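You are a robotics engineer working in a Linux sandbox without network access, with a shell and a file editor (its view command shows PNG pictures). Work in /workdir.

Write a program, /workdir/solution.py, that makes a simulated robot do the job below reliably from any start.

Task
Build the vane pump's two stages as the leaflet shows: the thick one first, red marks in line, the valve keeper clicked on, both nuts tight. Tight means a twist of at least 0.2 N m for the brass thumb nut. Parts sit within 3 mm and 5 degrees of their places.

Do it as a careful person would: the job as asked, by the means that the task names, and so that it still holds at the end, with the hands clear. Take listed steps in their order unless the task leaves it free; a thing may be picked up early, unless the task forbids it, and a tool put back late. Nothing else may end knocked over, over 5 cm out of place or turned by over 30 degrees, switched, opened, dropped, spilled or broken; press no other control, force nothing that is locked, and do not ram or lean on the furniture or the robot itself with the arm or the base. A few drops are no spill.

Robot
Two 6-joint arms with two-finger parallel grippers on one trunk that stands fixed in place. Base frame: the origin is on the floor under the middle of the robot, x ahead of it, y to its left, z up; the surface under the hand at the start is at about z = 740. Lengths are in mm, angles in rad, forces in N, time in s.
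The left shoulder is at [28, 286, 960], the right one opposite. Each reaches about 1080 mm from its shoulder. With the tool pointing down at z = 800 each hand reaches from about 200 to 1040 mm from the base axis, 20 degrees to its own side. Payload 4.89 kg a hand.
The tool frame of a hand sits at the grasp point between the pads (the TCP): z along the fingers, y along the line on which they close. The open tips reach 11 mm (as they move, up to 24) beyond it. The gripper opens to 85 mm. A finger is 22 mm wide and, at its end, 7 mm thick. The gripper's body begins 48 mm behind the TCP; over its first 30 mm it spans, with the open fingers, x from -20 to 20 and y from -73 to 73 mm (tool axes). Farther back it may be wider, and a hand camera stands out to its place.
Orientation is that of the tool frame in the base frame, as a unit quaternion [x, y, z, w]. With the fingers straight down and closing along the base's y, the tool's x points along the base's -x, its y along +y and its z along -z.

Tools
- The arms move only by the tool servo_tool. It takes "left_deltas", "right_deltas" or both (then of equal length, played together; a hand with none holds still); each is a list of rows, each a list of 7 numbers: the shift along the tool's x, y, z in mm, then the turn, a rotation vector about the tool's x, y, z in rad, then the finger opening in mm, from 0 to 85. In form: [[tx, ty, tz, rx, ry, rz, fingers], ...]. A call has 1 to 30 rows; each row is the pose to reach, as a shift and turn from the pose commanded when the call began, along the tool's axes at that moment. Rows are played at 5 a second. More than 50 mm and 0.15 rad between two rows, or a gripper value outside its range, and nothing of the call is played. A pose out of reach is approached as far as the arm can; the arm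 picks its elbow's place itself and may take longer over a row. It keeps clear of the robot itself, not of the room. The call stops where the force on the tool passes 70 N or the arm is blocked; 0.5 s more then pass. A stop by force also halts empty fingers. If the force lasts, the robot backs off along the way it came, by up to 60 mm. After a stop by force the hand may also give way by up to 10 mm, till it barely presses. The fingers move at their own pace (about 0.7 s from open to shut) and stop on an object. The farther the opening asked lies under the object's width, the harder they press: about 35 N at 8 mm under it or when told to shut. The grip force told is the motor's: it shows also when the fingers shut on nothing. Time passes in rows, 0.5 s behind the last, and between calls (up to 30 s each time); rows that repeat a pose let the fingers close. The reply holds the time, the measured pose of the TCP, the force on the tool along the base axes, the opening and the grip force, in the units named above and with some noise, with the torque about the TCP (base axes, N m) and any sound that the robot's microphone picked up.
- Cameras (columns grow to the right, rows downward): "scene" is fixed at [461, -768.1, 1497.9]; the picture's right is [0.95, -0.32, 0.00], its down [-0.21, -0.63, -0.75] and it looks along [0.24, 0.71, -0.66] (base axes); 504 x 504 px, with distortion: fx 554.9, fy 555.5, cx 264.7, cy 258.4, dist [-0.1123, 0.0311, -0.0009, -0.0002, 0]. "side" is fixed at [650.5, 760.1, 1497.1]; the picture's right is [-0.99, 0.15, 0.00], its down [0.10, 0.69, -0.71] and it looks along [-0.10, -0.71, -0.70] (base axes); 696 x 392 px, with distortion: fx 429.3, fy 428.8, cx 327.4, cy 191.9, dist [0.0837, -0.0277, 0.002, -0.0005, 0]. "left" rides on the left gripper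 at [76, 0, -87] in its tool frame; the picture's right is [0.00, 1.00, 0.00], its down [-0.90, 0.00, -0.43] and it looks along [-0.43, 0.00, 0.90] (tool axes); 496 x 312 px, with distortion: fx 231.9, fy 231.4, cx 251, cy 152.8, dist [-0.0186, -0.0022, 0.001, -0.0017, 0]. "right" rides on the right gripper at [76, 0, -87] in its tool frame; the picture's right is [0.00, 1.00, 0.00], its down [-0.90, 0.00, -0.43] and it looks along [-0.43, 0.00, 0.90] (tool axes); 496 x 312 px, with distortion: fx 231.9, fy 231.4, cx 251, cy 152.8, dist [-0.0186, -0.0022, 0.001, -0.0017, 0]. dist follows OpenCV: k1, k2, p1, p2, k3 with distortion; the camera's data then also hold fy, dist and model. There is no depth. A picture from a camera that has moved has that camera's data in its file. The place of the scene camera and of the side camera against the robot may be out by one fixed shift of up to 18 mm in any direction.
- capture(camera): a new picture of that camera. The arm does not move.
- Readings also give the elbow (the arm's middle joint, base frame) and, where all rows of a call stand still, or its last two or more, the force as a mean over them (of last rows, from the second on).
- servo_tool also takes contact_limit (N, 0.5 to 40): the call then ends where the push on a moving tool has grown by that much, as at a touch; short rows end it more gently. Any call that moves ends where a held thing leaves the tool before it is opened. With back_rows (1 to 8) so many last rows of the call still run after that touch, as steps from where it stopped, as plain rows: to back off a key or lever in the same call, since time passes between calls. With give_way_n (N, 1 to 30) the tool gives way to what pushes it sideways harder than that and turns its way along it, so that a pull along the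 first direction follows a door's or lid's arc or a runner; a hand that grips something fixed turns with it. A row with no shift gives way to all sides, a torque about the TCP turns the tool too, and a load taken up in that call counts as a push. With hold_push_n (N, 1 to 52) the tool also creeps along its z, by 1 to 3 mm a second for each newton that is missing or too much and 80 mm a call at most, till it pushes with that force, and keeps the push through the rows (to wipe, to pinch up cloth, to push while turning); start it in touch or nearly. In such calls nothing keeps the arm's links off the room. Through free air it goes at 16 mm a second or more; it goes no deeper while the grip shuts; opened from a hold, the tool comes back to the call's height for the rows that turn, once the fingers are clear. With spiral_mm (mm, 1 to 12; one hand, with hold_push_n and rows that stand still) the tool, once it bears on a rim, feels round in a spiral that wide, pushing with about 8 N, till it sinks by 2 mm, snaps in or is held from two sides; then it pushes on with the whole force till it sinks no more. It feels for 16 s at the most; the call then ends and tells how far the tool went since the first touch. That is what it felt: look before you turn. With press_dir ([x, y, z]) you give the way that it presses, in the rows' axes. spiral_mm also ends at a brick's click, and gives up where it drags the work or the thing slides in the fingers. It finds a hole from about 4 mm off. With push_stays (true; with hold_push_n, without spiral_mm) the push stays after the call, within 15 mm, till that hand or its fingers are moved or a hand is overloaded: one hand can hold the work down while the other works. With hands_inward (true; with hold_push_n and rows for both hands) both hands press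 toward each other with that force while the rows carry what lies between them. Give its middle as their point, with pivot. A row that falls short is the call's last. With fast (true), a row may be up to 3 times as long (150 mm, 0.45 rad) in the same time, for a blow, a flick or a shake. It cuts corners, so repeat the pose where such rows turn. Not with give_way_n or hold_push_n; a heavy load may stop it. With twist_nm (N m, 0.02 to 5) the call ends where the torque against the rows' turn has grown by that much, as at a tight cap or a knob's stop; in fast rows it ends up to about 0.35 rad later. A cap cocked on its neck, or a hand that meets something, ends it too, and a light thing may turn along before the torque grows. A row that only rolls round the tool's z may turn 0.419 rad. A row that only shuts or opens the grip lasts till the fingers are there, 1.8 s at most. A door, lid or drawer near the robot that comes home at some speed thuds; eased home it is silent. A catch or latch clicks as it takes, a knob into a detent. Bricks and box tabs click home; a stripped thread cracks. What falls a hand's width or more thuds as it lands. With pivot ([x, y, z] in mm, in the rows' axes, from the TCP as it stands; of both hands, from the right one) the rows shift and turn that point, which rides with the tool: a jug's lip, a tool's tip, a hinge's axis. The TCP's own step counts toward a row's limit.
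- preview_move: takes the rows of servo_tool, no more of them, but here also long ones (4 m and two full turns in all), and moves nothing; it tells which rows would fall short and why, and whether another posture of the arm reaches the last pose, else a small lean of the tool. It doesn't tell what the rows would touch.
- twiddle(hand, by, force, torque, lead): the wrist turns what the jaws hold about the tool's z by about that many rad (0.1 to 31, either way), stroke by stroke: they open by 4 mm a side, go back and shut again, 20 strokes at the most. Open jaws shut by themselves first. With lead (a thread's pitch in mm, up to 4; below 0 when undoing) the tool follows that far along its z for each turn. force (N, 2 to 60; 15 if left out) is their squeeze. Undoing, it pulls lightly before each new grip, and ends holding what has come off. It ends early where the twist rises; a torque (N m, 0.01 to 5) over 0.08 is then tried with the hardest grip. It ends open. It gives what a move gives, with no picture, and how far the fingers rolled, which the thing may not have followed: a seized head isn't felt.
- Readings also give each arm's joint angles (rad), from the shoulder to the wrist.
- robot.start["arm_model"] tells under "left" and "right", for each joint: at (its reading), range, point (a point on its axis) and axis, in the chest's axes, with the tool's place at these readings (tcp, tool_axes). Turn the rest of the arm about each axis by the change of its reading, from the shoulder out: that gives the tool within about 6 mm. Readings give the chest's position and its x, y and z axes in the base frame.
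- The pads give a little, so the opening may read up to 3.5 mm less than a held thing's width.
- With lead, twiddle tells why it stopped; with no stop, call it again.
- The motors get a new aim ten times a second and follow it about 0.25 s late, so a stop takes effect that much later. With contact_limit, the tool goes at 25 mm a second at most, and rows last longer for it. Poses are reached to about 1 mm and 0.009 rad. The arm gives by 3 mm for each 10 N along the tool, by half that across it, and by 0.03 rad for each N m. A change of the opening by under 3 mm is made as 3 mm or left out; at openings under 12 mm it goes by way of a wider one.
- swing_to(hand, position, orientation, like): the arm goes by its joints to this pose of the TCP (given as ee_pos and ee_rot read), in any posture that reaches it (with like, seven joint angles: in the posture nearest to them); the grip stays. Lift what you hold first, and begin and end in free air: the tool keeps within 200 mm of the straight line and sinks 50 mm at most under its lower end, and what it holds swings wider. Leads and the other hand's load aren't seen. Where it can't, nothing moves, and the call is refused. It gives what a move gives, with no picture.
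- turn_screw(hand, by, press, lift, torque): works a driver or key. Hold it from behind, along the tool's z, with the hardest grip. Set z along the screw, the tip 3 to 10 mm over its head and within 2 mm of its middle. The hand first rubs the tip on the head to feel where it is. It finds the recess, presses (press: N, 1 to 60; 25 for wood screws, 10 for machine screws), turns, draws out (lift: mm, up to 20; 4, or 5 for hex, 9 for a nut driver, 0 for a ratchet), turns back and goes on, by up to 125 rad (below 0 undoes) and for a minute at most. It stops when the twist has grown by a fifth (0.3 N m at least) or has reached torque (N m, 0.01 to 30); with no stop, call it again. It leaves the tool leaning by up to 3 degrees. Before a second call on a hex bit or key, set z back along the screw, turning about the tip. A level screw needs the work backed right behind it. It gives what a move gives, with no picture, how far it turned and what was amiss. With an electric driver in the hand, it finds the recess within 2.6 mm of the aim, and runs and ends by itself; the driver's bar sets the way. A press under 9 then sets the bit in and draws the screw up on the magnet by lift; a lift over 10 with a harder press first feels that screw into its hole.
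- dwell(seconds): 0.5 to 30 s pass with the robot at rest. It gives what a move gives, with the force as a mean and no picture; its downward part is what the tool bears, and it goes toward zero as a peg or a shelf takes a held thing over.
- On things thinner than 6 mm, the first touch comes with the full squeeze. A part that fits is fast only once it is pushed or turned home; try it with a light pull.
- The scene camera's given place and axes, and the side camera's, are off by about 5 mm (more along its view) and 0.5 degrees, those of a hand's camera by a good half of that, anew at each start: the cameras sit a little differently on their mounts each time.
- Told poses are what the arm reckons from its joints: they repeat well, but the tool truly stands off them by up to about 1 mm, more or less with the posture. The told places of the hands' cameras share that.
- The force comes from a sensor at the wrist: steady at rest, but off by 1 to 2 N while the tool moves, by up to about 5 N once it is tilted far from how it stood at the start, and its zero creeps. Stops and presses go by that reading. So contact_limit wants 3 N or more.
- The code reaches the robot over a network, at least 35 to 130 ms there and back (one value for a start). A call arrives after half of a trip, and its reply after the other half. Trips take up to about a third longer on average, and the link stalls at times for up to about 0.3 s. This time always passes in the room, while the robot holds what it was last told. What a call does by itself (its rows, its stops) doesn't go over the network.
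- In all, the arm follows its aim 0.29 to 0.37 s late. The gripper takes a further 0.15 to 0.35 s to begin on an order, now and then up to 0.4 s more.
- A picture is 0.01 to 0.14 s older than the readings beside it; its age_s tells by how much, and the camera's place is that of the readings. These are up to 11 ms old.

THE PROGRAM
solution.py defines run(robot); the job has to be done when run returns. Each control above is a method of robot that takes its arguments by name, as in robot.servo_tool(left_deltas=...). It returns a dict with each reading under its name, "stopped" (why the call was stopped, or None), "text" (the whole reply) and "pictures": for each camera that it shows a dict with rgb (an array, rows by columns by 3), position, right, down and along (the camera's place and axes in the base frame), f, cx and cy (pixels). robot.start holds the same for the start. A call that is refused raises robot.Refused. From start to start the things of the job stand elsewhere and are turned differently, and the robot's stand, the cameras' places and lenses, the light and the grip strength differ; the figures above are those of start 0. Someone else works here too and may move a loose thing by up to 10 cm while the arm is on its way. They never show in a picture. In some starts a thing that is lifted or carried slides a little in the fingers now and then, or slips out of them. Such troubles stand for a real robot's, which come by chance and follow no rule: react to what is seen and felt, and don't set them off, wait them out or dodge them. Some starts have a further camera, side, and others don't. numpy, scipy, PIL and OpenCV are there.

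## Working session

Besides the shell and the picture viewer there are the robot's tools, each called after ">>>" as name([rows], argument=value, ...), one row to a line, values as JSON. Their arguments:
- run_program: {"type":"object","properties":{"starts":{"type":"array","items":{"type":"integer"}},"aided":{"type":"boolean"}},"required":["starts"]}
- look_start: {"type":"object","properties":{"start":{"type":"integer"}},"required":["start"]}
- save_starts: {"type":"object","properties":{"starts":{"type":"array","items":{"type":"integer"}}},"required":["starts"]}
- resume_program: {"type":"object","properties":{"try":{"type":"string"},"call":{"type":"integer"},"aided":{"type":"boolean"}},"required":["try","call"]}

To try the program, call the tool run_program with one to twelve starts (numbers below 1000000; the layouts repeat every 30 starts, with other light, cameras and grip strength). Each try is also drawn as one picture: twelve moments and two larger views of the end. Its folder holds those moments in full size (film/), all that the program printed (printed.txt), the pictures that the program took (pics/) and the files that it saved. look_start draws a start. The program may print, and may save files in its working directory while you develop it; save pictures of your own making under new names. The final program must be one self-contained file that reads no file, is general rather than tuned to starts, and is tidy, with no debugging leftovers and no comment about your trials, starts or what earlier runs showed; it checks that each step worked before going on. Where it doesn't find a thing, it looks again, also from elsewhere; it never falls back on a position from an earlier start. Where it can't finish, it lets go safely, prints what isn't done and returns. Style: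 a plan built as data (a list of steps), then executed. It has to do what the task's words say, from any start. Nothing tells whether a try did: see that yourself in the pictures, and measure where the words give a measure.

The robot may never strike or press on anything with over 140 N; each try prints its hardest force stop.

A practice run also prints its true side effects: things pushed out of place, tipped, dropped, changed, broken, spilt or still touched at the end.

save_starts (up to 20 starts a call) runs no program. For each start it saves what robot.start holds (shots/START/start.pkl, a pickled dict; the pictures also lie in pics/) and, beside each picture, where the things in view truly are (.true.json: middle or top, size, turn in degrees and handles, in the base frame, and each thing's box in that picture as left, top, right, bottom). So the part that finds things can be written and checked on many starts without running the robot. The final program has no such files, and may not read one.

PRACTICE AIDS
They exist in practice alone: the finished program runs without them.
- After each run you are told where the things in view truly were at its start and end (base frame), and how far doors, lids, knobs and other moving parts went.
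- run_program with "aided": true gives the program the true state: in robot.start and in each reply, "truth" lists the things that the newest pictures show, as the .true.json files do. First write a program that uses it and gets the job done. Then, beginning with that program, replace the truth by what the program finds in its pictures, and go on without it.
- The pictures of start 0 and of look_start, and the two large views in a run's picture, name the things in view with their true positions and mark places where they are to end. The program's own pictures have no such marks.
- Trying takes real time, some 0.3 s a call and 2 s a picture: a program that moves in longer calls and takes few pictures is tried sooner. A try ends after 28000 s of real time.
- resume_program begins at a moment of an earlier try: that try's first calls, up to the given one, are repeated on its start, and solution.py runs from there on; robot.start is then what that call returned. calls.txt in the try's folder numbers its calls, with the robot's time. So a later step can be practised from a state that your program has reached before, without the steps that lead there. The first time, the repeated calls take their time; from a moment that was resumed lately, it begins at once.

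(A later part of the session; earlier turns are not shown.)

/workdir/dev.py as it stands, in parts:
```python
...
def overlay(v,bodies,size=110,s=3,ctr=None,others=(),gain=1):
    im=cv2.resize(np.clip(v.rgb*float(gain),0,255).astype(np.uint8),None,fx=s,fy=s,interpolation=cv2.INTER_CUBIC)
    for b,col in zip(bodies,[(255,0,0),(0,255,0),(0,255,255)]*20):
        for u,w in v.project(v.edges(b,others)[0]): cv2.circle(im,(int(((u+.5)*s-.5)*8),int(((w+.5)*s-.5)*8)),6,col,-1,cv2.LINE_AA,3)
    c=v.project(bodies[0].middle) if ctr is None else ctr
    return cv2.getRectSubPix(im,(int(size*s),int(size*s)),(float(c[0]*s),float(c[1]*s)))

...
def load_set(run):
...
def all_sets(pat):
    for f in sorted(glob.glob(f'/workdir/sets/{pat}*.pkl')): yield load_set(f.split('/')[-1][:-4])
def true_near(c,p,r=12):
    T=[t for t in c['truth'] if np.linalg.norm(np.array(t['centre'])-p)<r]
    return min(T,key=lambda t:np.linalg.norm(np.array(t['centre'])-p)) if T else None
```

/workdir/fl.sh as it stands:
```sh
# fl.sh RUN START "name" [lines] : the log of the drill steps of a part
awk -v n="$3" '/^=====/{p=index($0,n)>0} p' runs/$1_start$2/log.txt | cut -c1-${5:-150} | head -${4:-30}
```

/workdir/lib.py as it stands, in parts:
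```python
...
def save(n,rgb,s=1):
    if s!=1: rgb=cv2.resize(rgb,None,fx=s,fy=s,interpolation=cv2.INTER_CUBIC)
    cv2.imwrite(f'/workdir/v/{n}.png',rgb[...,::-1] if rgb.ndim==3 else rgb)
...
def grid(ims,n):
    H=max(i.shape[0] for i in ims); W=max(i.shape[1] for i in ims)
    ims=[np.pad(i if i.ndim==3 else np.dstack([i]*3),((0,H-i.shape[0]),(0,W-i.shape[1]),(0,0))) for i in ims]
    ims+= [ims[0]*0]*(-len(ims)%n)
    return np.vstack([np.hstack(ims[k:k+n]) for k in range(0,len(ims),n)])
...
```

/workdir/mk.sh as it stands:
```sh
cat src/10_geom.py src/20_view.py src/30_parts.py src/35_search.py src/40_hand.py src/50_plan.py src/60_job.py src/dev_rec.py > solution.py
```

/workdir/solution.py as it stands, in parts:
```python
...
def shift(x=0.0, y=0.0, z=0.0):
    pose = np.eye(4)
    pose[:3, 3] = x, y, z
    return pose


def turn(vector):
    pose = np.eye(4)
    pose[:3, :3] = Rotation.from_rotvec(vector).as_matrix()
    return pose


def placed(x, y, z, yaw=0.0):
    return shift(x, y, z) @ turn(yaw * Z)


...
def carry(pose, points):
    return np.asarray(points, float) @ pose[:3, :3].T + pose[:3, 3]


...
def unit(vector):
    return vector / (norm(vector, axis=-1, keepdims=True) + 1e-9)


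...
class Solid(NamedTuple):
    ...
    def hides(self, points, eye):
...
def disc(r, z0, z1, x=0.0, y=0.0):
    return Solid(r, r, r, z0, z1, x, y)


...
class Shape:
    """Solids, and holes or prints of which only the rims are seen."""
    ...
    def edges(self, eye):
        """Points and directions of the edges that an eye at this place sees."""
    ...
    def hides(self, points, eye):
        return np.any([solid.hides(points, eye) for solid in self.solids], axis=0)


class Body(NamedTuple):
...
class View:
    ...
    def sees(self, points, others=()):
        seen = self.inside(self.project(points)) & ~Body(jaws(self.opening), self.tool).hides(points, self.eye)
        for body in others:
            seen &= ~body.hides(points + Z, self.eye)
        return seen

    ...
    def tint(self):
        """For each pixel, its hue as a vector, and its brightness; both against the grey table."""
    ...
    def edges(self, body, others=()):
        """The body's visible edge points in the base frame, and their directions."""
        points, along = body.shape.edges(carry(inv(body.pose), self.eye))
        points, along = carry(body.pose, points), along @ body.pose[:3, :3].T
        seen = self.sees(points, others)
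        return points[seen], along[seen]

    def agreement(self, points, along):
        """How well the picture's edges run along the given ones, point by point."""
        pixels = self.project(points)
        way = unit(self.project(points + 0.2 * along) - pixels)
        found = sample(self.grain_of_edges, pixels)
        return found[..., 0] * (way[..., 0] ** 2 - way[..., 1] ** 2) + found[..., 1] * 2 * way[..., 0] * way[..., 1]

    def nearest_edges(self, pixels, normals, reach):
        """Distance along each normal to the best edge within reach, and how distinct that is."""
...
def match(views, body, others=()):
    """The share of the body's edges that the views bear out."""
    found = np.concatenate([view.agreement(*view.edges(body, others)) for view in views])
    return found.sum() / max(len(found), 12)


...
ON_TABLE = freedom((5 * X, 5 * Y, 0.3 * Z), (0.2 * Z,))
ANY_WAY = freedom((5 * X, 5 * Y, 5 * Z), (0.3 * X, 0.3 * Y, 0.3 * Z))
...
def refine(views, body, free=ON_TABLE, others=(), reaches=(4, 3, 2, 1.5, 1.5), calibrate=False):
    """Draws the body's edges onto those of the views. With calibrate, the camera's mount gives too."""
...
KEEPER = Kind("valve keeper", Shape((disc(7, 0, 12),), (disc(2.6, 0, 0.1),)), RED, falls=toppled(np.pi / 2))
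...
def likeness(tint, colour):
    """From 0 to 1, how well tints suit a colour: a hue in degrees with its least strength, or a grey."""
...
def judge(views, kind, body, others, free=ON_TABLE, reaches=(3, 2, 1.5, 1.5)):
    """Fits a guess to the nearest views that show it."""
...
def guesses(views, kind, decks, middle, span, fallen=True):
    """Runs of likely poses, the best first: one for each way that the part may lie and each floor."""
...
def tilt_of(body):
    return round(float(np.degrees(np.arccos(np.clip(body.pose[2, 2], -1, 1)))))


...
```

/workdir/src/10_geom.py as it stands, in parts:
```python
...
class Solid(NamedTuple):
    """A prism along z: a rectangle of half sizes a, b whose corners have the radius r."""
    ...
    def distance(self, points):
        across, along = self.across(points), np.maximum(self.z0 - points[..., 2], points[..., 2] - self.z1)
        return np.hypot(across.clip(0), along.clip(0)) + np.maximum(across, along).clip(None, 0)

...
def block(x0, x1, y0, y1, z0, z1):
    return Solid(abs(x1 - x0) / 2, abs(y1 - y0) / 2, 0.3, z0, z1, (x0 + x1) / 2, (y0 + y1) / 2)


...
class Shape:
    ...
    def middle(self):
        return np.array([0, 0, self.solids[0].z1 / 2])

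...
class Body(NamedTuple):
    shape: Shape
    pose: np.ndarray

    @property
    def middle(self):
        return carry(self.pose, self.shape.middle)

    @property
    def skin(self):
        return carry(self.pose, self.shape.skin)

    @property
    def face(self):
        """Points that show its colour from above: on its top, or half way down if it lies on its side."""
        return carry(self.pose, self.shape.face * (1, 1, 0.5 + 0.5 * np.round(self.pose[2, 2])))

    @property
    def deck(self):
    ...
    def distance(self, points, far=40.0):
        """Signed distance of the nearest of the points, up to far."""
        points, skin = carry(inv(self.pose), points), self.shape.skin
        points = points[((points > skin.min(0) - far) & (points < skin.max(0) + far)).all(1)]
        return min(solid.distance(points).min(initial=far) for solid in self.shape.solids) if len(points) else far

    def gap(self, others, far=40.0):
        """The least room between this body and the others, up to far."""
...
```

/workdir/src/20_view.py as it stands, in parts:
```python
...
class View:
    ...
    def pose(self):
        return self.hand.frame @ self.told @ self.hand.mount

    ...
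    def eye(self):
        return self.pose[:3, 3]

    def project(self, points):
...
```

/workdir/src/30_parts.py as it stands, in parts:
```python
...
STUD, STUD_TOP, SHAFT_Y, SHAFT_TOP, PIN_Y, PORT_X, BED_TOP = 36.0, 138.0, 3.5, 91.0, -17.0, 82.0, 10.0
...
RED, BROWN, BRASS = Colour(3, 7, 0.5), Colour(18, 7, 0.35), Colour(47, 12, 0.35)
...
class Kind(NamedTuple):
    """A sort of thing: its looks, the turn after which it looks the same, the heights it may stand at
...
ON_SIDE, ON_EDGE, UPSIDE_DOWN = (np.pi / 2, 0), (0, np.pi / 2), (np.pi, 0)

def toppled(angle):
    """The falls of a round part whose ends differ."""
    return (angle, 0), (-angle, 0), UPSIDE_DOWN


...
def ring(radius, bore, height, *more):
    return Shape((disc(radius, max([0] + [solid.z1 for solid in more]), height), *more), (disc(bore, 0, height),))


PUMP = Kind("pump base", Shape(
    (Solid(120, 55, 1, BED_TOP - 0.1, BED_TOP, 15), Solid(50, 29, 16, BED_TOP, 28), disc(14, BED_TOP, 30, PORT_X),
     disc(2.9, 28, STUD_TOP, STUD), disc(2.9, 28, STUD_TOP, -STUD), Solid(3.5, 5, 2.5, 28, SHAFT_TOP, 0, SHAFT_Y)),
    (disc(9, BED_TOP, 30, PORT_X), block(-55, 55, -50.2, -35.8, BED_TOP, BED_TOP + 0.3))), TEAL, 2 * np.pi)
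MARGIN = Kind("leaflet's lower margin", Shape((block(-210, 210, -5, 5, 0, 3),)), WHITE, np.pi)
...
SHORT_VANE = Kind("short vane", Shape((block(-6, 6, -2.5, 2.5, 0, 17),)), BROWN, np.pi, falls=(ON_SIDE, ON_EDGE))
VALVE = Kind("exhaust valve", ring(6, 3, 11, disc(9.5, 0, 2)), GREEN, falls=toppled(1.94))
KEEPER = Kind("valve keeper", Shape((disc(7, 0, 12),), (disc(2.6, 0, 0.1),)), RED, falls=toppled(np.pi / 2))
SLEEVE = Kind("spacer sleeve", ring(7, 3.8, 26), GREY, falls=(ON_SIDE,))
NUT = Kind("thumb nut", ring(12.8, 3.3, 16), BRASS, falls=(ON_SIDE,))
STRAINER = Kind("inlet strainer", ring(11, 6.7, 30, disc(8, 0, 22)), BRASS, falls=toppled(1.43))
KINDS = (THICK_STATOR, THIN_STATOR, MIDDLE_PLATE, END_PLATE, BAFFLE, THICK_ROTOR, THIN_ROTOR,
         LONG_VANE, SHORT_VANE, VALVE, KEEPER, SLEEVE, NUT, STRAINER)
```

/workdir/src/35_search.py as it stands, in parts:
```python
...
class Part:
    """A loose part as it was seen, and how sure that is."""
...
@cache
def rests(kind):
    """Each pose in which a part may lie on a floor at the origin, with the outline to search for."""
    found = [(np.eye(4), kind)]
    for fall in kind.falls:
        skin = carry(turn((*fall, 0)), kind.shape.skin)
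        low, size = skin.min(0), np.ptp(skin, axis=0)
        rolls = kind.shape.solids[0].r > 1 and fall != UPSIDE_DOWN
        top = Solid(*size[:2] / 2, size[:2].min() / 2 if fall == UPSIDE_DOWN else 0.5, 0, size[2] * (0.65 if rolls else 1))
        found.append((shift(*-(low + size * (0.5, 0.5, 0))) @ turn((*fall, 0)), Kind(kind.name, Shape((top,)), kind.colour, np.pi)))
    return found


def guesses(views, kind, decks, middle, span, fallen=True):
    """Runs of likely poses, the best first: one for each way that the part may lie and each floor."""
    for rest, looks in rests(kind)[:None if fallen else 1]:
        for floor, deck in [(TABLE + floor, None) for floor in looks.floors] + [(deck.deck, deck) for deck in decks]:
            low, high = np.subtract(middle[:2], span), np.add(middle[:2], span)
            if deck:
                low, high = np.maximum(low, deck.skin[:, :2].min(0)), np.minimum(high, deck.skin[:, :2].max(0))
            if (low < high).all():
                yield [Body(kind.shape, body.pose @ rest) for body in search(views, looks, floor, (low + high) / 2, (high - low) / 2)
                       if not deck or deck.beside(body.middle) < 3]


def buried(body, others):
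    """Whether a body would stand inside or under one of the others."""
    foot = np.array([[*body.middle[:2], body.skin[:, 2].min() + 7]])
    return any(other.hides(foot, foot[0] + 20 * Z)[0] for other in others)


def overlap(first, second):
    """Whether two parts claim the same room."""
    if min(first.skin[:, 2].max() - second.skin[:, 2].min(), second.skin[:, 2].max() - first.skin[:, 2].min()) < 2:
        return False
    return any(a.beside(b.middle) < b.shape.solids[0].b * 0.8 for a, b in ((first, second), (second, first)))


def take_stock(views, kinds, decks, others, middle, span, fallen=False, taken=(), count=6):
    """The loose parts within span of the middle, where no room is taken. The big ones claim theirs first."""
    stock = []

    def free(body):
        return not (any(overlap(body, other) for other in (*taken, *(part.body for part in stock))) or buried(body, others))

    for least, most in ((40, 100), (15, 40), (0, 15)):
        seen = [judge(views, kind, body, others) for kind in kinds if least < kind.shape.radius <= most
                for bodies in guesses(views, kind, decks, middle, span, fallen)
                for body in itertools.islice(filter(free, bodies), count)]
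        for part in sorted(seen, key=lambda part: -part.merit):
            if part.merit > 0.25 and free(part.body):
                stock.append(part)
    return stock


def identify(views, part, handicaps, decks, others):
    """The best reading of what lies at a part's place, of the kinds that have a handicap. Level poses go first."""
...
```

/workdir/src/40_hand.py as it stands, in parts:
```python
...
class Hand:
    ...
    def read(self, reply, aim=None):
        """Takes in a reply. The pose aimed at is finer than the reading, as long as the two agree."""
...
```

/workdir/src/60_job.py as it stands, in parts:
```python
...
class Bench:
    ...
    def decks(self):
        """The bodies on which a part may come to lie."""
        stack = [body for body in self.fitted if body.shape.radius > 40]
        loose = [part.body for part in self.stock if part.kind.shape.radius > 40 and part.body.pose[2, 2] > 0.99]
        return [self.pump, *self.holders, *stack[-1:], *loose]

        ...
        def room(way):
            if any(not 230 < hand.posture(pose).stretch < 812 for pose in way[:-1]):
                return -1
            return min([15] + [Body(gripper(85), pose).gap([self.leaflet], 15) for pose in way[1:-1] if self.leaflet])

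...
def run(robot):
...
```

```bash
cd /workdir; cat > t23.py <<'E'
import sys, numpy as np, solution as S, cv2, time
from dev import *
for D in all_sets('020'):
    job=D['job']; V=D['first']; views=V[5:14]+V[19:]
    T={ (t['name'],tuple(t['centre'])):t for v in V for t in v.truth}
    st=S.take_stock(views,S.KINDS,[job.pump],job.fixtures,job.pump.pose[:2,3]+(10,-50),(320,540))
    print(D['cases'][0]['run'],len(V),len(st))
    used=set()
    for k,t in T.items():
        p=min(st,key=lambda p:np.linalg.norm(p.body.middle[:2]-t['centre'][:2])); used.add(p)
        if np.linalg.norm(p.body.middle[:2]-t['centre'][:2])>4 or p.kind.name not in t['name']: print('  missed',t['name'],t['centre'],p.kind.name,round(p.merit,2),p.body.middle.round())
    print('  others',[(p.kind.name[-6:],round(float(p.merit),2),p.body.middle.round().tolist()) for p in st if p not in used])
E
python t23.py; sh fl.sh 020 20 "thin rotor" 300 120 | grep "^inspect" | awk '{print $2,$3,$4,$5,$6,$7,$8}' | tr '\n' ';'
```

```text
020_start15 25 20
  others [('stator', 0.26, [464.0, -413.0, 749.0]), ('baffle', 0.25, [682.0, -147.0, 742.0]), ('mb nut', 0.78, [549.0, -107.0, 748.0]), ('mb nut', 0.73, [465.0, -240.0, 748.0])]
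020_start17 25 19
  others [('baffle', 0.32, [809.0, -280.0, 742.0]), ('mb nut', 0.72, [792.0, -401.0, 748.0]), ('mb nut', 0.71, [815.0, -189.0, 748.0])]
020_start18 25 19
  others [('baffle', 0.28, [776.0, -224.0, 742.0]), ('mb nut', 0.69, [764.0, -429.0, 748.0]), ('mb nut', 0.68, [710.0, -322.0, 748.0])]
020_start20 25 19
  others [('baffle', 0.32, [583.0, -240.0, 742.0]), ('mb nut', 0.75, [516.0, -379.0, 748.0]), ('mb nut', 0.73, [456.0, -36.0, 748.0])]
020_start21 25 19
  others [('baffle', 0.33, [886.0, -237.0, 742.0]), ('mb nut', 0.73, [891.0, 53.0, 748.0]), ('mb nut', 0.71, [720.0, -323.0, 748.0])]
020_start22 25 19
  others [('baffle', 0.28, [670.0, -266.0, 742.0]), ('mb nut', 0.74, [606.0, -420.0, 748.0]), ('mb nut', 0.72, [519.0, -401.0, 748.0])]
thin rotor 0.68 0 [720.5, 365.2, 748.6];thin rotor 0.33 86 [443.8, -193.8, 758.1];thin rotor 0.38 83 [659.0, 19.4, 763.1];thin rotor 0.33 78 [661.3, 19.8, 768.3];thin rotor 0.51 86 [658.8, 8.5, 761.9];thin rotor 0.46 85 [658.6, 21.0, 765.7];thin rotor 0.51 86 [659.2, 20.9, 759.8];thin rotor 0.52 86 [659.2, 20.8, 756.3];thin rotor 0.0 86 [659.2, 20.8, 756.3];thin rotor 0.35 82 [569.1, 46.7, 768.7];thin rotor 0.41 68 [574.4, 45.8, 764.0];thin rotor 0.53 69 [576.0, 45.2, 760.2];thin rotor 0.42 68 [573.8, 40.7, 765.7];thin rotor 0.3 68 [574.9, 38.4, 763.2];thin rotor 0.31 80 [568.3, -6.6, 769.8];thin rotor 0.44 67 [372.1, 149.0, 757.9];thin rotor 0.33 69 [370.3, 148.8, 765.5];thin rotor 0.11 90 [472.1, -227.8, 772.4];thin rotor 0.35 80 [378.3, -309.2, 751.9];thin rotor 0.2 90 [370.8, -307.1, 757.9];thin rotor 0.27 67 [368.7, -54.9, 764.7];thin rotor 0.11 0 [456.5, -168.3, 763.3];thin rotor 0.38 69 [368.2, 147.6, 771.4];thin rotor 0.47 69 [368.0, 149.4, 771.5];
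```

```bash
cd /workdir; cat > t24.py <<'E'
import sys, numpy as np, solution as S, cv2, itertools
from solution import *
from dev import *
from scipy.optimize import minimize
def brute(views,shape,fall,c):
    skin=carry(turn((*fall,0)),shape.skin); rest=shift(*-(skin.min(0)+np.ptp(skin,axis=0)*(.5,.5,0)))@turn((*fall,0))
    r=[refine(views,Body(shape,placed(c[0],c[1],740,y)@rest),ON_TABLE,(),(6,4,3,2,1.5,1.5)) for y in np.arange(0,6.28,.3)]
    return max(r,key=lambda b:match(views,b))
def tune(name,views,make,x0,fall,c):
    b=brute(views,make(*x0),fall,c); x=np.array(x0,float); print(name,'start',round(match(views,b),3))
    def f(x): 
        bb=refine(views,Body(make(*x),b.pose),ANY_WAY,(),(2,1.5,1.5)); return match(views,bb),bb
    best,b=f(x)
    for st in (.8,.4,.4,.2,.2):
        for i in range(len(x)):
            for s in(st,-st):
                y=x.copy(); y[i]+=s; m,bb=f(y)
                if m>best: best,x,b=m,y,bb; break
    print(name,x.round(1),round(best,3),tilt_of(b),b.skin[:,2].min().round(1)); return [overlay(v,[b],46,5,gain=np.clip(120/np.median(v.rgb),1,2.5)) for v in views[:3]]
D=load_set('020_start20'); ims=[]
vs=[v for c in D['cases'] if c['label']=='inspect' and c['name']=='thumb nut' and norm(c['pose'][:2,3]-(597,-133))<15 for v in c['views']]
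ims+=tune('nut',vs,lambda R,h,r,b:Shape((disc(R,b,h),disc(r,0,b)),(disc(3,0,h),)),(12.8,16,6.7,6),(np.pi/2,0),(597,-133))
vs=[v for c in D['cases'] if c['label'] in('seek','everywhere') and c['n']>1882 for v in c['views'] if v.sees(np.array([[826,-288,750.]]))[0] and norm(v.eye-(826,-288,750))<320]
ims+=tune('strainer',vs,lambda R,r,b:Shape((disc(R,b,30),disc(r,0,b)),(disc(6.7,0,30),)),(11,8,20),(1.43,0),(826,-288))
D=load_set('020_start17'); vs=[c for c in D['cases'] if c['n']==624][0]['views']
ims+=tune('keeper',vs,lambda R,r,b,q:Shape((disc(R,0,b),disc(r,b,12)),(disc(q,0,.1),)),(7,5.7,10.5,2.9),(np.pi/2,0),[t for t in vs[0].truth if 'keeper' in t['name']][0]['centre'])
D=load_set('020_start15'); vs=[c for c in D['cases'] if c['n']==462][0]['views']
ims+=tune('valve',vs,lambda R,r,b,q:Shape((disc(r,b,11),disc(R,0,b)),(disc(q,0,11),)),(9.5,6,2.5,3),(1.94,0),[t for t in vs[0].truth if 'valve' in t['name'] and 'keeper' not in t['name']][0]['centre'])
save('t21',grid(ims,6))
E
python t24.py
```

```text
nut start 0.203
nut [12.2 16.   6.3  5.2] 0.219 90 740.7
strainer start 0.374
strainer [ 9.6  6.8 20. ] 0.413 80 741.8
keeper start 0.529
keeper [ 6.2  6.5 11.3  4.5] 0.604 92 740.6
valve start 0.516
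valve [8.9 6.4 1.7 3.8] 0.545 112 740.7
```

View /workdir/v/t21.png

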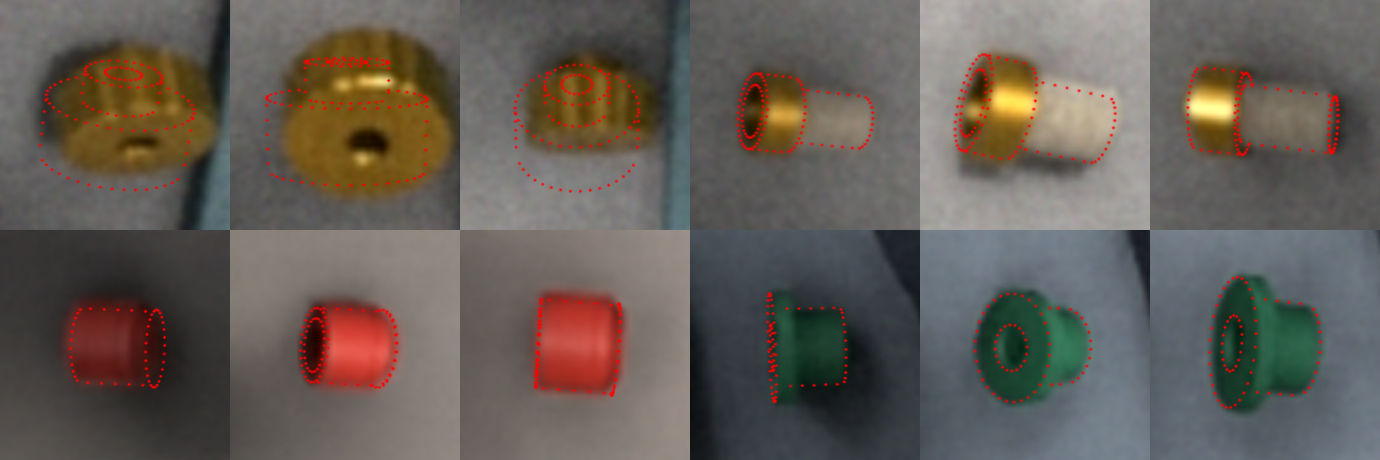

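```bash
cd /workdir; sed -i '/^D=load_set(.020_start20/,$d' t24.py; cat >> t24.py <<'E'
D=load_set('020_start20'); ims=[]
cs=[c for c in D['cases'] if c['label']=='inspect' and c['name']=='thumb nut' and norm(c['pose'][:2,3]-(597,-133))<15]
print([c['n'] for c in cs])
vs=[v for c in cs for v in c['views']]
for f in (0.6,0.8,1.0):
    b=brute(vs,Shape((disc(12.8,6,16),disc(6.7,0,6)),(disc(3,0,16),)),(f,0),(597,-133)); print(f,match(vs,b))
ims+=tune('nut',vs,lambda R,h,r,b:Shape((disc(R,b,h),disc(r,0,b)),(disc(3,0,h),)),(12.8,16,6.7,6),(0.8,0),(597,-133))
ims+=tune('nut',vs[::-1],lambda R,h,r,b:Shape((disc(R,b,h),disc(r,0,b)),(disc(3,0,h),)),(12.8,16,6.7,5),(0.7,0),(597,-133))
save('t21',grid(ims,6))
E
python t24.py
```

```text
[1595, 1725, 1858, 1864]
0.6 0.2896109726488245
0.8 0.27166397081992766
1.0 0.2554625651231609
nut start 0.272
nut [12.6 16.   7.5  6. ] 0.306 37 739.4
nut start 0.289
nut [12.4 15.6  8.1  5. ] 0.309 37 739.4
```

View /workdir/v/t21.png

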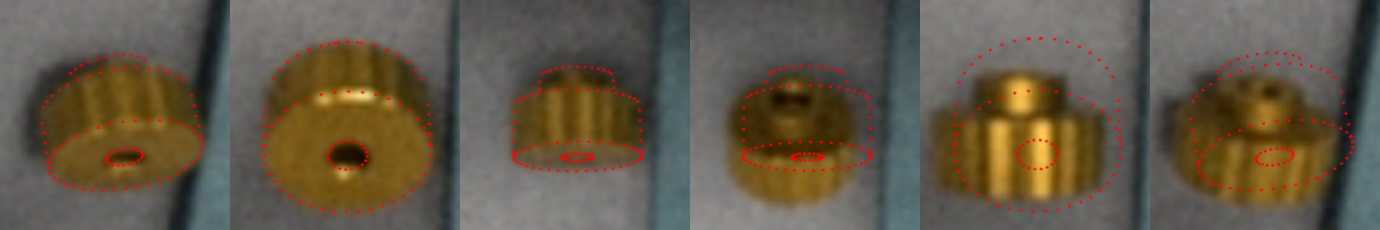

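```bash
cd /workdir; sed -i '/^vs=\[v for c in cs/,$d' t24.py; cat >> t24.py <<'E'
mk=lambda R,h,r,b,q:Shape((disc(R,b,h),disc(r,0,b)),(disc(q,0,h),))
ims+=tune('nut',[v for c in cs[:2] for v in c['views']],mk,(12.8,16,6.7,5,3),(0.7,0),(597,-133))
ims+=tune('nut',[v for c in cs[2:] for v in c['views']],mk,(12.8,16,6.7,5,3),(1.57,0),(597,-133))
save('t21',grid(ims,6))
E
python t24.py
```

```text
[1595, 1725, 1858, 1864]
nut start 0.473
nut [12.4 15.6  7.9  5.4  2.6] 0.527 36 739.5
nut start 0.389
nut [12.6 16.2  6.5  5.4  5. ] 0.442 89 739.7
```

View /workdir/v/t21.png

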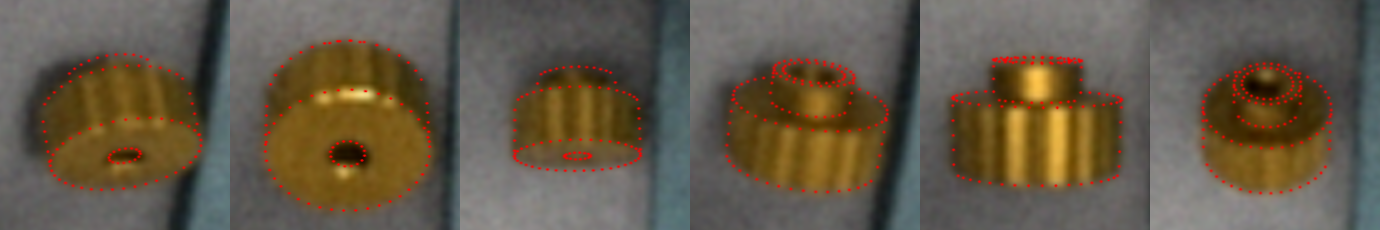

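```bash
cd /workdir; python - <<'E'
p='src/30_parts.py'; s=open(p).read()
s=s.replace('''def toppled(angle):
    """The falls of a round part whose ends differ."""
    return (angle, 0), (-angle, 0), UPSIDE_DOWN
''','''def toppled(*angles):
    """The falls of a round part whose ends differ."""
    return *((sign * angle, 0) for angle in angles for sign in (1, -1)), UPSIDE_DOWN
''')
s=s.replace("disc(14, BED_TOP, 30, PORT_X),\n","disc(14, BED_TOP, 30, PORT_X),\n     block(50, 70, -8, 8, BED_TOP, 26),\n")
s=s.replace('''ring(6, 3, 11, disc(9.5, 0, 2))''','''ring(6, 3, 11, disc(9.5, 0, 2.5))''')
s=s.replace('''Shape((disc(7, 0, 12),), (disc(2.6, 0, 0.1),))''','''Shape((disc(7, 0, 12),), (disc(3, 0, 0.1),))''')
s=s.replace('''ring(12.8, 3.3, 16), BRASS, falls=(ON_SIDE,))''','''ring(12.8, 3.1, 16, disc(6.5, 0, 5)), BRASS, falls=toppled(0.66, np.pi / 2))''')
s=s.replace("ring(11, 6.7, 30, disc(8, 0, 22))","ring(11, 6.7, 30, disc(8, 0, 20))")
open(p,'w').write(s)

p='src/10_geom.py'; s=open(p).read()
old=s[s.index('    @property\n    def face(self):\n        """Points that show'):s.index('    @property\n    def deck')]
s=s.replace(old,'''    @property
    def face(self):
        """Points of the first solid that show its colour from above: on its top, or half way along if it lies on its side."""
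        first = self.shape.solids[0]
        return carry(self.pose, self.shape.face - (first.z1 - first.z0) * (1 - np.round(self.pose[2, 2])) / 2 * Z)

''')
open(p,'w').write(s)

p='src/35_search.py'; s=open(p).read()
old=s[s.index('@cache\ndef rests'):s.index('def guesses')]
s=s.replace(old,'''@cache
def rests(kind):
    """Each pose in which a part may lie on a floor at the origin, with the outline to search for."""
    found = [(np.eye(4), kind)]
    for fall in kind.falls:
        skin = carry(turn((*fall, 0)), kind.shape.skin)
        rest = shift(*-(skin.min(0) + np.ptp(skin, axis=0) * (0.5, 0.5, 0))) @ turn((*fall, 0))
        level = np.ptp(skin[:, 2]) * (0.65 if kind.shape.solids[0].r > 1 and fall != UPSIDE_DOWN else 1)
        outlines = []
        for solid in kind.shape.solids:
            skin = carry(rest, Shape((solid,)).skin)[:, :2]
            half = np.ptp(skin, axis=0) / 2
            corner = np.clip(solid.r * abs(rest[2, 2]), 0.5, half.min())
            outlines.append(Solid(*half, corner, 0, level - 0.1 * len(outlines), *(skin.min(0) + half)))
        found.append((rest, Kind(kind.name, Shape(tuple(outlines)), kind.colour, np.pi)))
    return found


''')
old=s[s.index('def buried'):s.index('def take_stock')]
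s=s.replace(old,'''def overlap(first, second):
    """Whether two bodies claim the same room."""
    return (first.gap([second], 1) < -2.5
            or any(one.distance(other.middle[None], 1) < -1 for one, other in ((first, second), (second, first))))


''')
open(p,'w').write(s)
E
cat > t25.py <<'E'
import numpy as np, solution as S, cv2
from dev import *
D=load_set('020_start15'); job=D['job']; V=D['first']
p=job.pump; c=S.carry(p.pose,(66,0,25))
vs=[v for c in D['cases'] for v in c['views'] if v.n in(759,788,773)]+V[:3]
save('t21',grid([overlay(v,[p],130,3,ctr=v.project(c)) for v in vs[:6]],3))
E
sh mk.sh; python t25.py
```

```text
(no output)
```

View /workdir/v/t21.png

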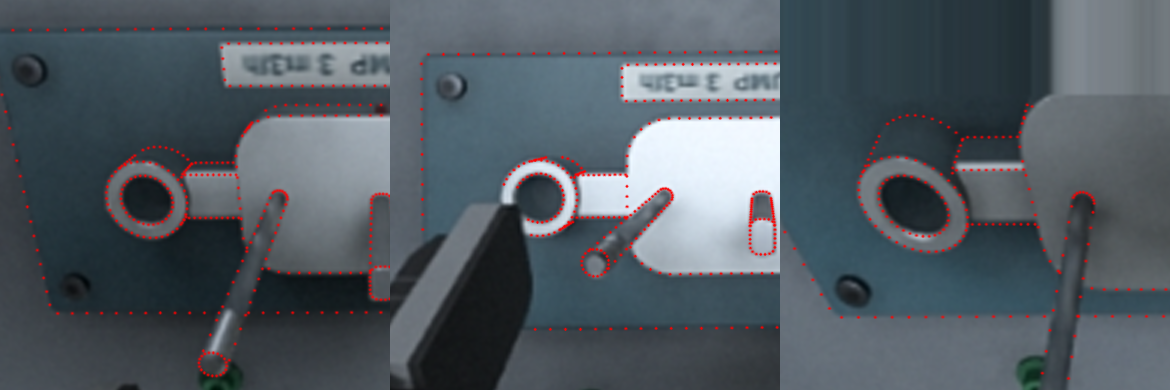

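```bash
cd /workdir; python - <<'E'
p='src/30_parts.py'; s=open(p).read()
s=s.replace("block(50, 70, -8, 8, BED_TOP, 26)","block(50, 70, -8, 8, BED_TOP, 24.5)")
open(p,'w').write(s)
p='src/35_search.py'; s=open(p).read()
old=s[s.index('def overlap'):s.index('def take_stock')]
s=s.replace(old,'''def buried(body, others):
    """Whether a body's core would lie inside or under one of the others."""
    core = 0.55 * body.middle + 0.45 * body.skin
    return any(other.distance(core) < 40 and other.hides(core, body.middle + 1000 * Z).mean() > 0.25 for other in others)


def overlap(first, second):
    """Whether two parts claim the same room."""
    return buried(first, [second]) or buried(second, [first])


''')
open(p,'w').write(s)
p='src/60_job.py'; s=open(p).read()
s=s.replace('''        """The bodies on which a part may come to lie."""''','''        """The level faces on which a part may come to lie, each as a body of its own."""''')
s=s.replace('''        return [self.pump, *self.holders, *stack[-1:], *loose]''','''        return [Body(Shape((solid,)), body.pose) for body in (self.pump, *self.holders, *stack[-1:], *loose)
                for solid in body.shape.solids if min(solid.a, solid.b) > 7]''')
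open(p,'w').write(s)
E
sh mk.sh; cat > t26.py <<'E'
# close-up pose reading against the truth
import sys, numpy as np, solution as S, cv2, time
from solution import *
from dev import *
from multiprocessing import Pool
import glob
cv2.setNumThreads(1)
def one(run):
    D=load_set(run); job=D['job']; out=[]; rng=np.random.default_rng(0)
    for c in D['cases']:
        if c['label']!='inspect' or len(c['views'])<2: continue
        k=c['kind']; mid=Body(k.shape,c['pose']).middle; t=true_near(c,mid)
        if k==NUT: t=dict(centre=mid,tilt=None,name=k.name)
        if not t or k.name not in t['name'] or (len(sys.argv)>2 and sys.argv[2] not in k.name): continue
        if t['tilt']==0 and rng.random()<0.5 and len(sys.argv)<3: continue
        job.stock=[Part(kk,Body(kk.shape,placed(*u['centre'][:2],u['centre'][2]-kk.shape.height/2,np.radians(u['yaw']))),.7) for u in c['truth'] for kk in KINDS[:5] if kk.name in u['name'] and kk!=k]
        part=Part(k,Body(k.shape,placed(*(t['centre'][:2]+rng.uniform(-6,6,2)),740)),.5)
        t0=time.time(); s=identify(c['views'],part,{k:0},job.decks,job.fixtures); dt=time.time()-t0
        e=carry(s.body.pose,k.shape.height/2*Z)-t['centre']; ti=tilt_of(s.body); tt=t['tilt']
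        fold=(lambda a:min(a,180-a)) if k.reversible else (lambda a:a)
        bad=tt is not None and (abs(fold(ti)-fold(tt))>12 or abs(e).max()>3)
        out.append((k.name,tt,bad,s.merit,dt))
        if bad or (tt is None and ti>5): print(run[-7:],c['n'],k.name,'true',tt,'seen',ti,round(s.merit,2),e.round(1),flush=True)
    return out
if __name__=='__main__':
    R=sum(Pool(2).map(one,[f.split('/')[-1][:-4] for f in sorted(glob.glob(f'sets/{sys.argv[1]}*.pkl'))],1),[])
    G={}
    for n,tt,bad,m,dt in R: G.setdefault((n,-1 if tt is None else round(tt/10)*10),[]).append((bad,m,dt))
    for key,g in sorted(G.items()): g=np.array(g,float); print(key,'n',len(g),'bad',int(g[:,0].sum()),'merit %.2f..%.2f'%(g[:,1].min(),g[:,1].max()),'%.1fs'%g[:,2].mean())
E
export OMP_NUM_THREADS=1; time python t26.py 020
```

```text
start17 624 valve keeper true 90 seen 19 0.6 [ 2.4 -1.6 -1.9]
start17 644 spacer sleeve true 0 seen 0 0.59 [ 3.1 -1.8 -0. ]
start17 1165 thumb nut true None seen 180 0.61 [ 0.4  0.1 -0.2]
start20 864 valve keeper true 90 seen 0 0.62 [ 0.4 -0.7 -1. ]
start20 1099 spacer sleeve true 90 seen 90 0.25 [ 3.1 -3.1  1. ]
start20 1595 thumb nut true None seen 38 0.48 [-0.9 -0.1  2.3]
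start20 1707 thumb nut true None seen 168 0.29 [-0.5 -0.9  2.7]
start20 1725 thumb nut true None seen 38 0.5 [-0.9 -0.3  2.4]
start20 1840 thumb nut true None seen 168 0.29 [ 0.4 -0.9  2.8]
start20 1864 thumb nut true None seen 90 0.39 [-0.   0.1 -0.2]
start22 164 short vane true 90 seen 72 0.65 [ 0.6  0.6 -0.1]
start21 897 thumb nut true None seen 180 0.59 [0.5 0.1 0. ]
start22 560 valve keeper true 180 seen 0 0.73 [0.1 0.5 0.2]
start22 582 valve keeper true 90 seen 0 0.6 [-0.3  0.6 -1.1]
('exhaust valve', 0) n 5 bad 0 merit 0.55..0.66 0.8s
('exhaust valve', 110) n 8 bad 0 merit 0.37..0.55 0.8s
('exhaust valve', 180) n 1 bad 0 merit 0.71..0.71 0.7s
('inlet strainer', 0) n 4 bad 0 merit 0.73..0.75 0.7s
('short vane', 0) n 14 bad 0 merit 0.52..0.68 0.7s
('short vane', 90) n 37 bad 1 merit 0.42..0.65 0.7s
('short vane', 180) n 1 bad 0 merit 0.63..0.63 0.6s
('spacer sleeve', 0) n 12 bad 1 merit 0.44..0.71 0.5s
('spacer sleeve', 90) n 1 bad 1 merit 0.25..0.25 0.6s
('thin rotor', 0) n 6 bad 0 merit 0.68..0.77 0.6s
('thin rotor', 180) n 1 bad 0 merit 0.71..0.71 0.6s
('thumb nut', -1) n 28 bad 0 merit 0.18..0.82 0.9s
('valve keeper', 0) n 3 bad 0 merit 0.74..0.78 0.7s
('valve keeper', 90) n 3 bad 3 merit 0.60..0.62 0.7s
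('valve keeper', 180) n 3 bad 1 merit 0.73..0.74 0.9s
real	0m54.744s
user	1m36.189s
sys	0m1.110s
```

```bash
cd /workdir; cat > t27.py <<'E'
import sys, numpy as np, solution as S, cv2, time
from solution import *
from dev import *
def covering(view, body, colour):
    drawn = np.zeros(view.rgb.shape[:2], np.uint8)
    for solid in body.shape.solids:
        cv2.fillConvexPoly(drawn, cv2.convexHull(np.int32(16*view.project(carry(body.pose, Shape((solid,)).skin)))), 255, cv2.LINE_AA, 4)
    near = cv2.dilate(drawn, np.ones((13,13),np.uint8)) > 0
    seen = likeness(view.tint[near], colour); d=drawn[near]/255
    return np.minimum(seen,d).sum() / np.maximum(seen, d).sum()
ims=[]
for D in all_sets('020'):
    job=D['job']
    for c in D['cases']:
        k=c['kind']
        if c['label']!='inspect' or k!=KEEPER: continue
        t=true_near(c,Body(k.shape,c['pose']).middle)
        if not t: continue
        res=[max((judge(c['views'],k,b,job.fixtures) for b in bodies[:2]),key=lambda p:p.merit) for bodies in guesses(c['views'],k,[],np.array(t['centre']),20)]
        print(c['run'][-2:],c['n'],'true',t['tilt'],' | '.join(f"{tilt_of(p.body)}: {p.merit:.2f} {np.mean([covering(v,p.body,k.colour) for v in c['views']]):.2f}" for p in res))
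        if t['tilt']==90: ims+=[overlay(v,[p.body],36,4,gain=np.clip(120/np.median(v.rgb),1,2.5)) for p in res[:3] for v in c['views']]
save('t21',grid(ims,9))
E
python t27.py
```

```text
15 525 true 0 0: 0.78 0.88 | 90: 0.40 0.82 | 90: 0.37 0.83 | 180: 0.54 0.88
15 557 true 0 0: 0.55 0.56 | 90: 0.00 0.61 | 90: 0.00 0.61 | 180: 0.35 0.56
17 566 true 0 0: 0.78 0.87 | 90: 0.38 0.81 | 90: 0.39 0.82 | 180: 0.55 0.86
17 602 true 180 0: 0.71 0.85 | 90: 0.38 0.80 | 90: 0.35 0.81 | 180: 0.74 0.84
17 624 true 90 0: 0.52 0.79 | 90: 0.54 0.85 | 90: 0.53 0.85 | 180: 0.41 0.79
18 405 true 0 0: 0.74 0.86 | 90: 0.30 0.81 | 90: 0.29 0.82 | 180: 0.53 0.86
20 790 true 0 0: 0.75 0.87 | 90: 0.40 0.82 | 90: 0.40 0.83 | 180: 0.53 0.87
20 864 true 90 0: 0.62 0.83 | 90: 0.51 0.86 | 90: 0.49 0.86 | 180: 0.45 0.82
21 541 true 0 0: 0.76 0.83 | 90: 0.43 0.80 | 90: 0.38 0.82 | 180: 0.54 0.83
21 573 true 180 0: 0.74 0.87 | 90: 0.40 0.81 | 90: 0.37 0.81 | 180: 0.74 0.87
22 528 true 0 0: 0.75 0.87 | 90: 0.36 0.81 | 90: 0.37 0.82 | 180: 0.52 0.87
22 560 true 180 0: 0.73 0.85 | 90: 0.32 0.83 | 90: 0.32 0.82 | 180: 0.73 0.84
22 582 true 90 0: 0.59 0.83 | 90: 0.52 0.87 | 90: 0.54 0.88 | 180: 0.44 0.83
```

View /workdir/v/t21.png

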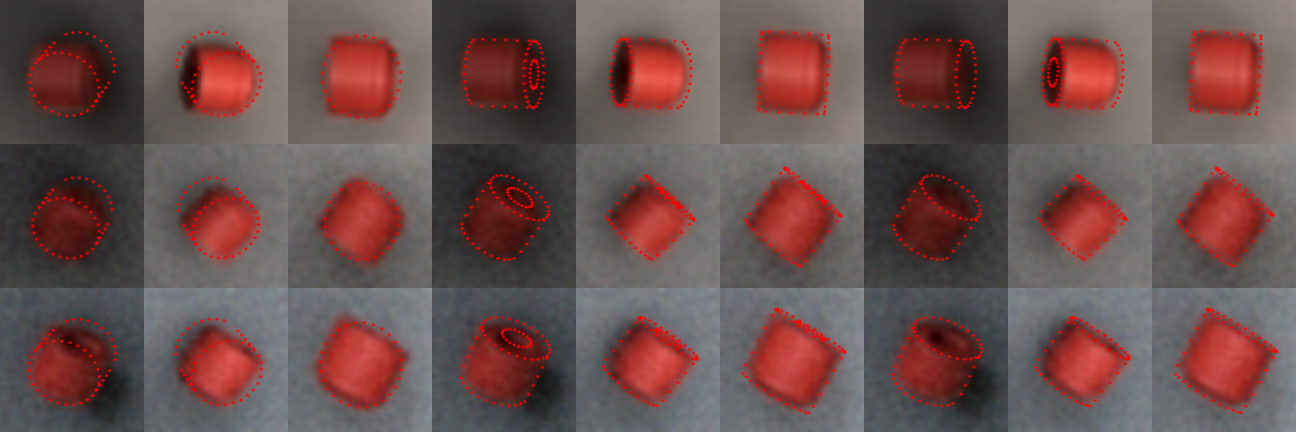

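```bash
cd /workdir; cat > t28.py <<'E'
import sys, numpy as np, solution as S, cv2, time
from solution import *
from dev import *
def sharp(views,body,others=(),sig=0.6):
    A=[];M=[];W=[]
    for view in views:
        points, along = view.edges(body, others); px=view.project(points)
        n=unit(view.project(points + 0.2 * along) - px)[:, ::-1] * (1, -1)
        miss,w=view.nearest_edges(px,n,2); A.append(view.agreement(points,along)); M.append(miss)
    A,M=np.concatenate(A),np.concatenate(M)
    return A.mean(), (A*np.exp(-M**2/2/sig**2)).mean(), (A.clip(0)**2*np.exp(-M**2/2/sig**2)).mean(), len(A)
K2=KEEPER._replace(shape=Shape((disc(7,0,10.6),disc(5.6,10.6,12)),(disc(3,0,.1),)))
K3=KEEPER._replace(shape=Shape((disc(6.7,0,11.3),),(disc(3,0,.1),)))
C=[(D,c) for D in all_sets('020') for c in D['cases'] if c['label']=='inspect' and c['kind']==KEEPER]
for k in (KEEPER,K2,K3):
  print()
  for D,c in C:
        job=D['job']; t=true_near(c,Body(k.shape,c['pose']).middle)
        if not t or c['n'] in(557,405,790,528): continue
        res=[max((judge(c['views'],k,b,job.fixtures) for b in bodies[:2]),key=lambda p:p.merit) for bodies in guesses(c['views'],k,[],np.array(t['centre']),20)]
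        print(c['run'][-2:],'true %3d'%t['tilt'],' | '.join("%d: %.2f %.2f %.2f %d"%(tilt_of(p.body),*sharp(c['views'],p.body)) for p in res))
E
python t28.py
```

```text
15 true   0 0: 0.78 0.61 0.51 125 | 90: 0.40 0.26 0.20 191 | 90: 0.37 0.21 0.16 171 | 180: 0.54 0.41 0.34 185
17 true   0 0: 0.78 0.59 0.49 124 | 90: 0.38 0.21 0.17 156 | 90: 0.39 0.21 0.17 156 | 180: 0.55 0.39 0.32 185
17 true 180 0: 0.71 0.56 0.47 125 | 90: 0.38 0.25 0.18 191 | 90: 0.35 0.19 0.14 156 | 180: 0.74 0.58 0.48 184
17 true  90 0: 0.52 0.29 0.20 125 | 90: 0.54 0.40 0.32 157 | 90: 0.53 0.37 0.30 156 | 180: 0.41 0.23 0.15 185
20 true  90 0: 0.62 0.40 0.28 124 | 90: 0.51 0.39 0.31 211 | 90: 0.49 0.36 0.28 151 | 180: 0.45 0.29 0.20 186
21 true   0 0: 0.76 0.60 0.49 126 | 90: 0.43 0.26 0.20 176 | 90: 0.38 0.24 0.18 137 | 180: 0.54 0.41 0.34 186
21 true 180 0: 0.74 0.56 0.46 124 | 90: 0.40 0.26 0.19 191 | 90: 0.37 0.22 0.15 171 | 180: 0.74 0.56 0.46 185
22 true 180 0: 0.73 0.56 0.45 147 | 90: 0.32 0.19 0.14 191 | 90: 0.32 0.18 0.14 171 | 180: 0.73 0.54 0.43 206
22 true  90 0: 0.59 0.37 0.27 125 | 90: 0.52 0.34 0.27 210 | 90: 0.54 0.38 0.29 150 | 180: 0.44 0.27 0.19 185

15 true   0 0: 0.72 0.52 0.44 208 | 90: 0.34 0.19 0.14 211 | 90: 0.34 0.19 0.16 176 | 180: 0.57 0.46 0.38 184
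17 true   0 0: 0.72 0.50 0.41 208 | 90: 0.36 0.22 0.18 176 | 90: 0.33 0.18 0.15 183 | 180: 0.57 0.43 0.36 184
17 true 180 0: 0.58 0.37 0.30 208 | 90: 0.30 0.17 0.14 174 | 90: 0.31 0.16 0.13 192 | 180: 0.77 0.61 0.51 184
17 true  90 0: 0.50 0.27 0.19 208 | 90: 0.49 0.35 0.28 180 | 90: 0.53 0.39 0.32 181 | 180: 0.42 0.24 0.17 184
20 true  90 0: 0.56 0.34 0.24 208 | 90: 0.43 0.31 0.24 178 | 90: 0.38 0.20 0.17 185 | 180: 0.47 0.31 0.22 184
21 true   0 0: 0.73 0.54 0.44 210 | 90: 0.35 0.22 0.16 147 | 90: 0.38 0.24 0.18 181 | 180: 0.57 0.46 0.38 185
21 true 180 0: 0.61 0.36 0.28 208 | 90: 0.35 0.21 0.15 211 | 90: 0.32 0.18 0.13 211 | 180: 0.77 0.59 0.48 184
22 true 180 0: 0.65 0.45 0.35 229 | 90: 0.28 0.15 0.11 210 | 90: 0.25 0.11 0.09 210 | 180: 0.76 0.61 0.49 206
22 true  90 0: 0.61 0.38 0.27 208 | 90: 0.51 0.37 0.29 210 | 90: 0.34 0.19 0.14 190 | 180: 0.47 0.30 0.21 185

15 true   0 0: 0.80 0.59 0.50 124 | 90: 0.36 0.21 0.17 157 | 90: 0.36 0.19 0.14 156 | 180: 0.56 0.40 0.33 184
17 true   0 0: 0.79 0.61 0.50 124 | 90: 0.34 0.16 0.14 156 | 90: 0.33 0.17 0.14 156 | 180: 0.56 0.41 0.34 185
17 true 180 0: 0.70 0.57 0.48 124 | 90: 0.32 0.17 0.13 156 | 90: 0.31 0.17 0.13 156 | 180: 0.74 0.58 0.48 184
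17 true  90 0: 0.51 0.31 0.22 125 | 90: 0.57 0.44 0.35 156 | 90: 0.56 0.41 0.32 156 | 180: 0.41 0.25 0.17 185
20 true  90 0: 0.61 0.39 0.28 124 | 90: 0.50 0.36 0.28 210 | 90: 0.49 0.37 0.29 151 | 180: 0.45 0.29 0.21 184
21 true   0 0: 0.80 0.61 0.51 126 | 90: 0.37 0.18 0.13 156 | 90: 0.41 0.26 0.18 176 | 180: 0.57 0.41 0.34 186
21 true 180 0: 0.75 0.57 0.46 124 | 90: 0.34 0.21 0.15 157 | 90: 0.33 0.18 0.14 156 | 180: 0.75 0.57 0.46 184
22 true 180 0: 0.74 0.59 0.47 147 | 90: 0.31 0.17 0.14 154 | 90: 0.28 0.15 0.11 190 | 180: 0.75 0.55 0.44 206
22 true  90 0: 0.62 0.42 0.30 125 | 90: 0.54 0.39 0.30 210 | 90: 0.59 0.51 0.39 151 | 180: 0.46 0.30 0.22 186
```

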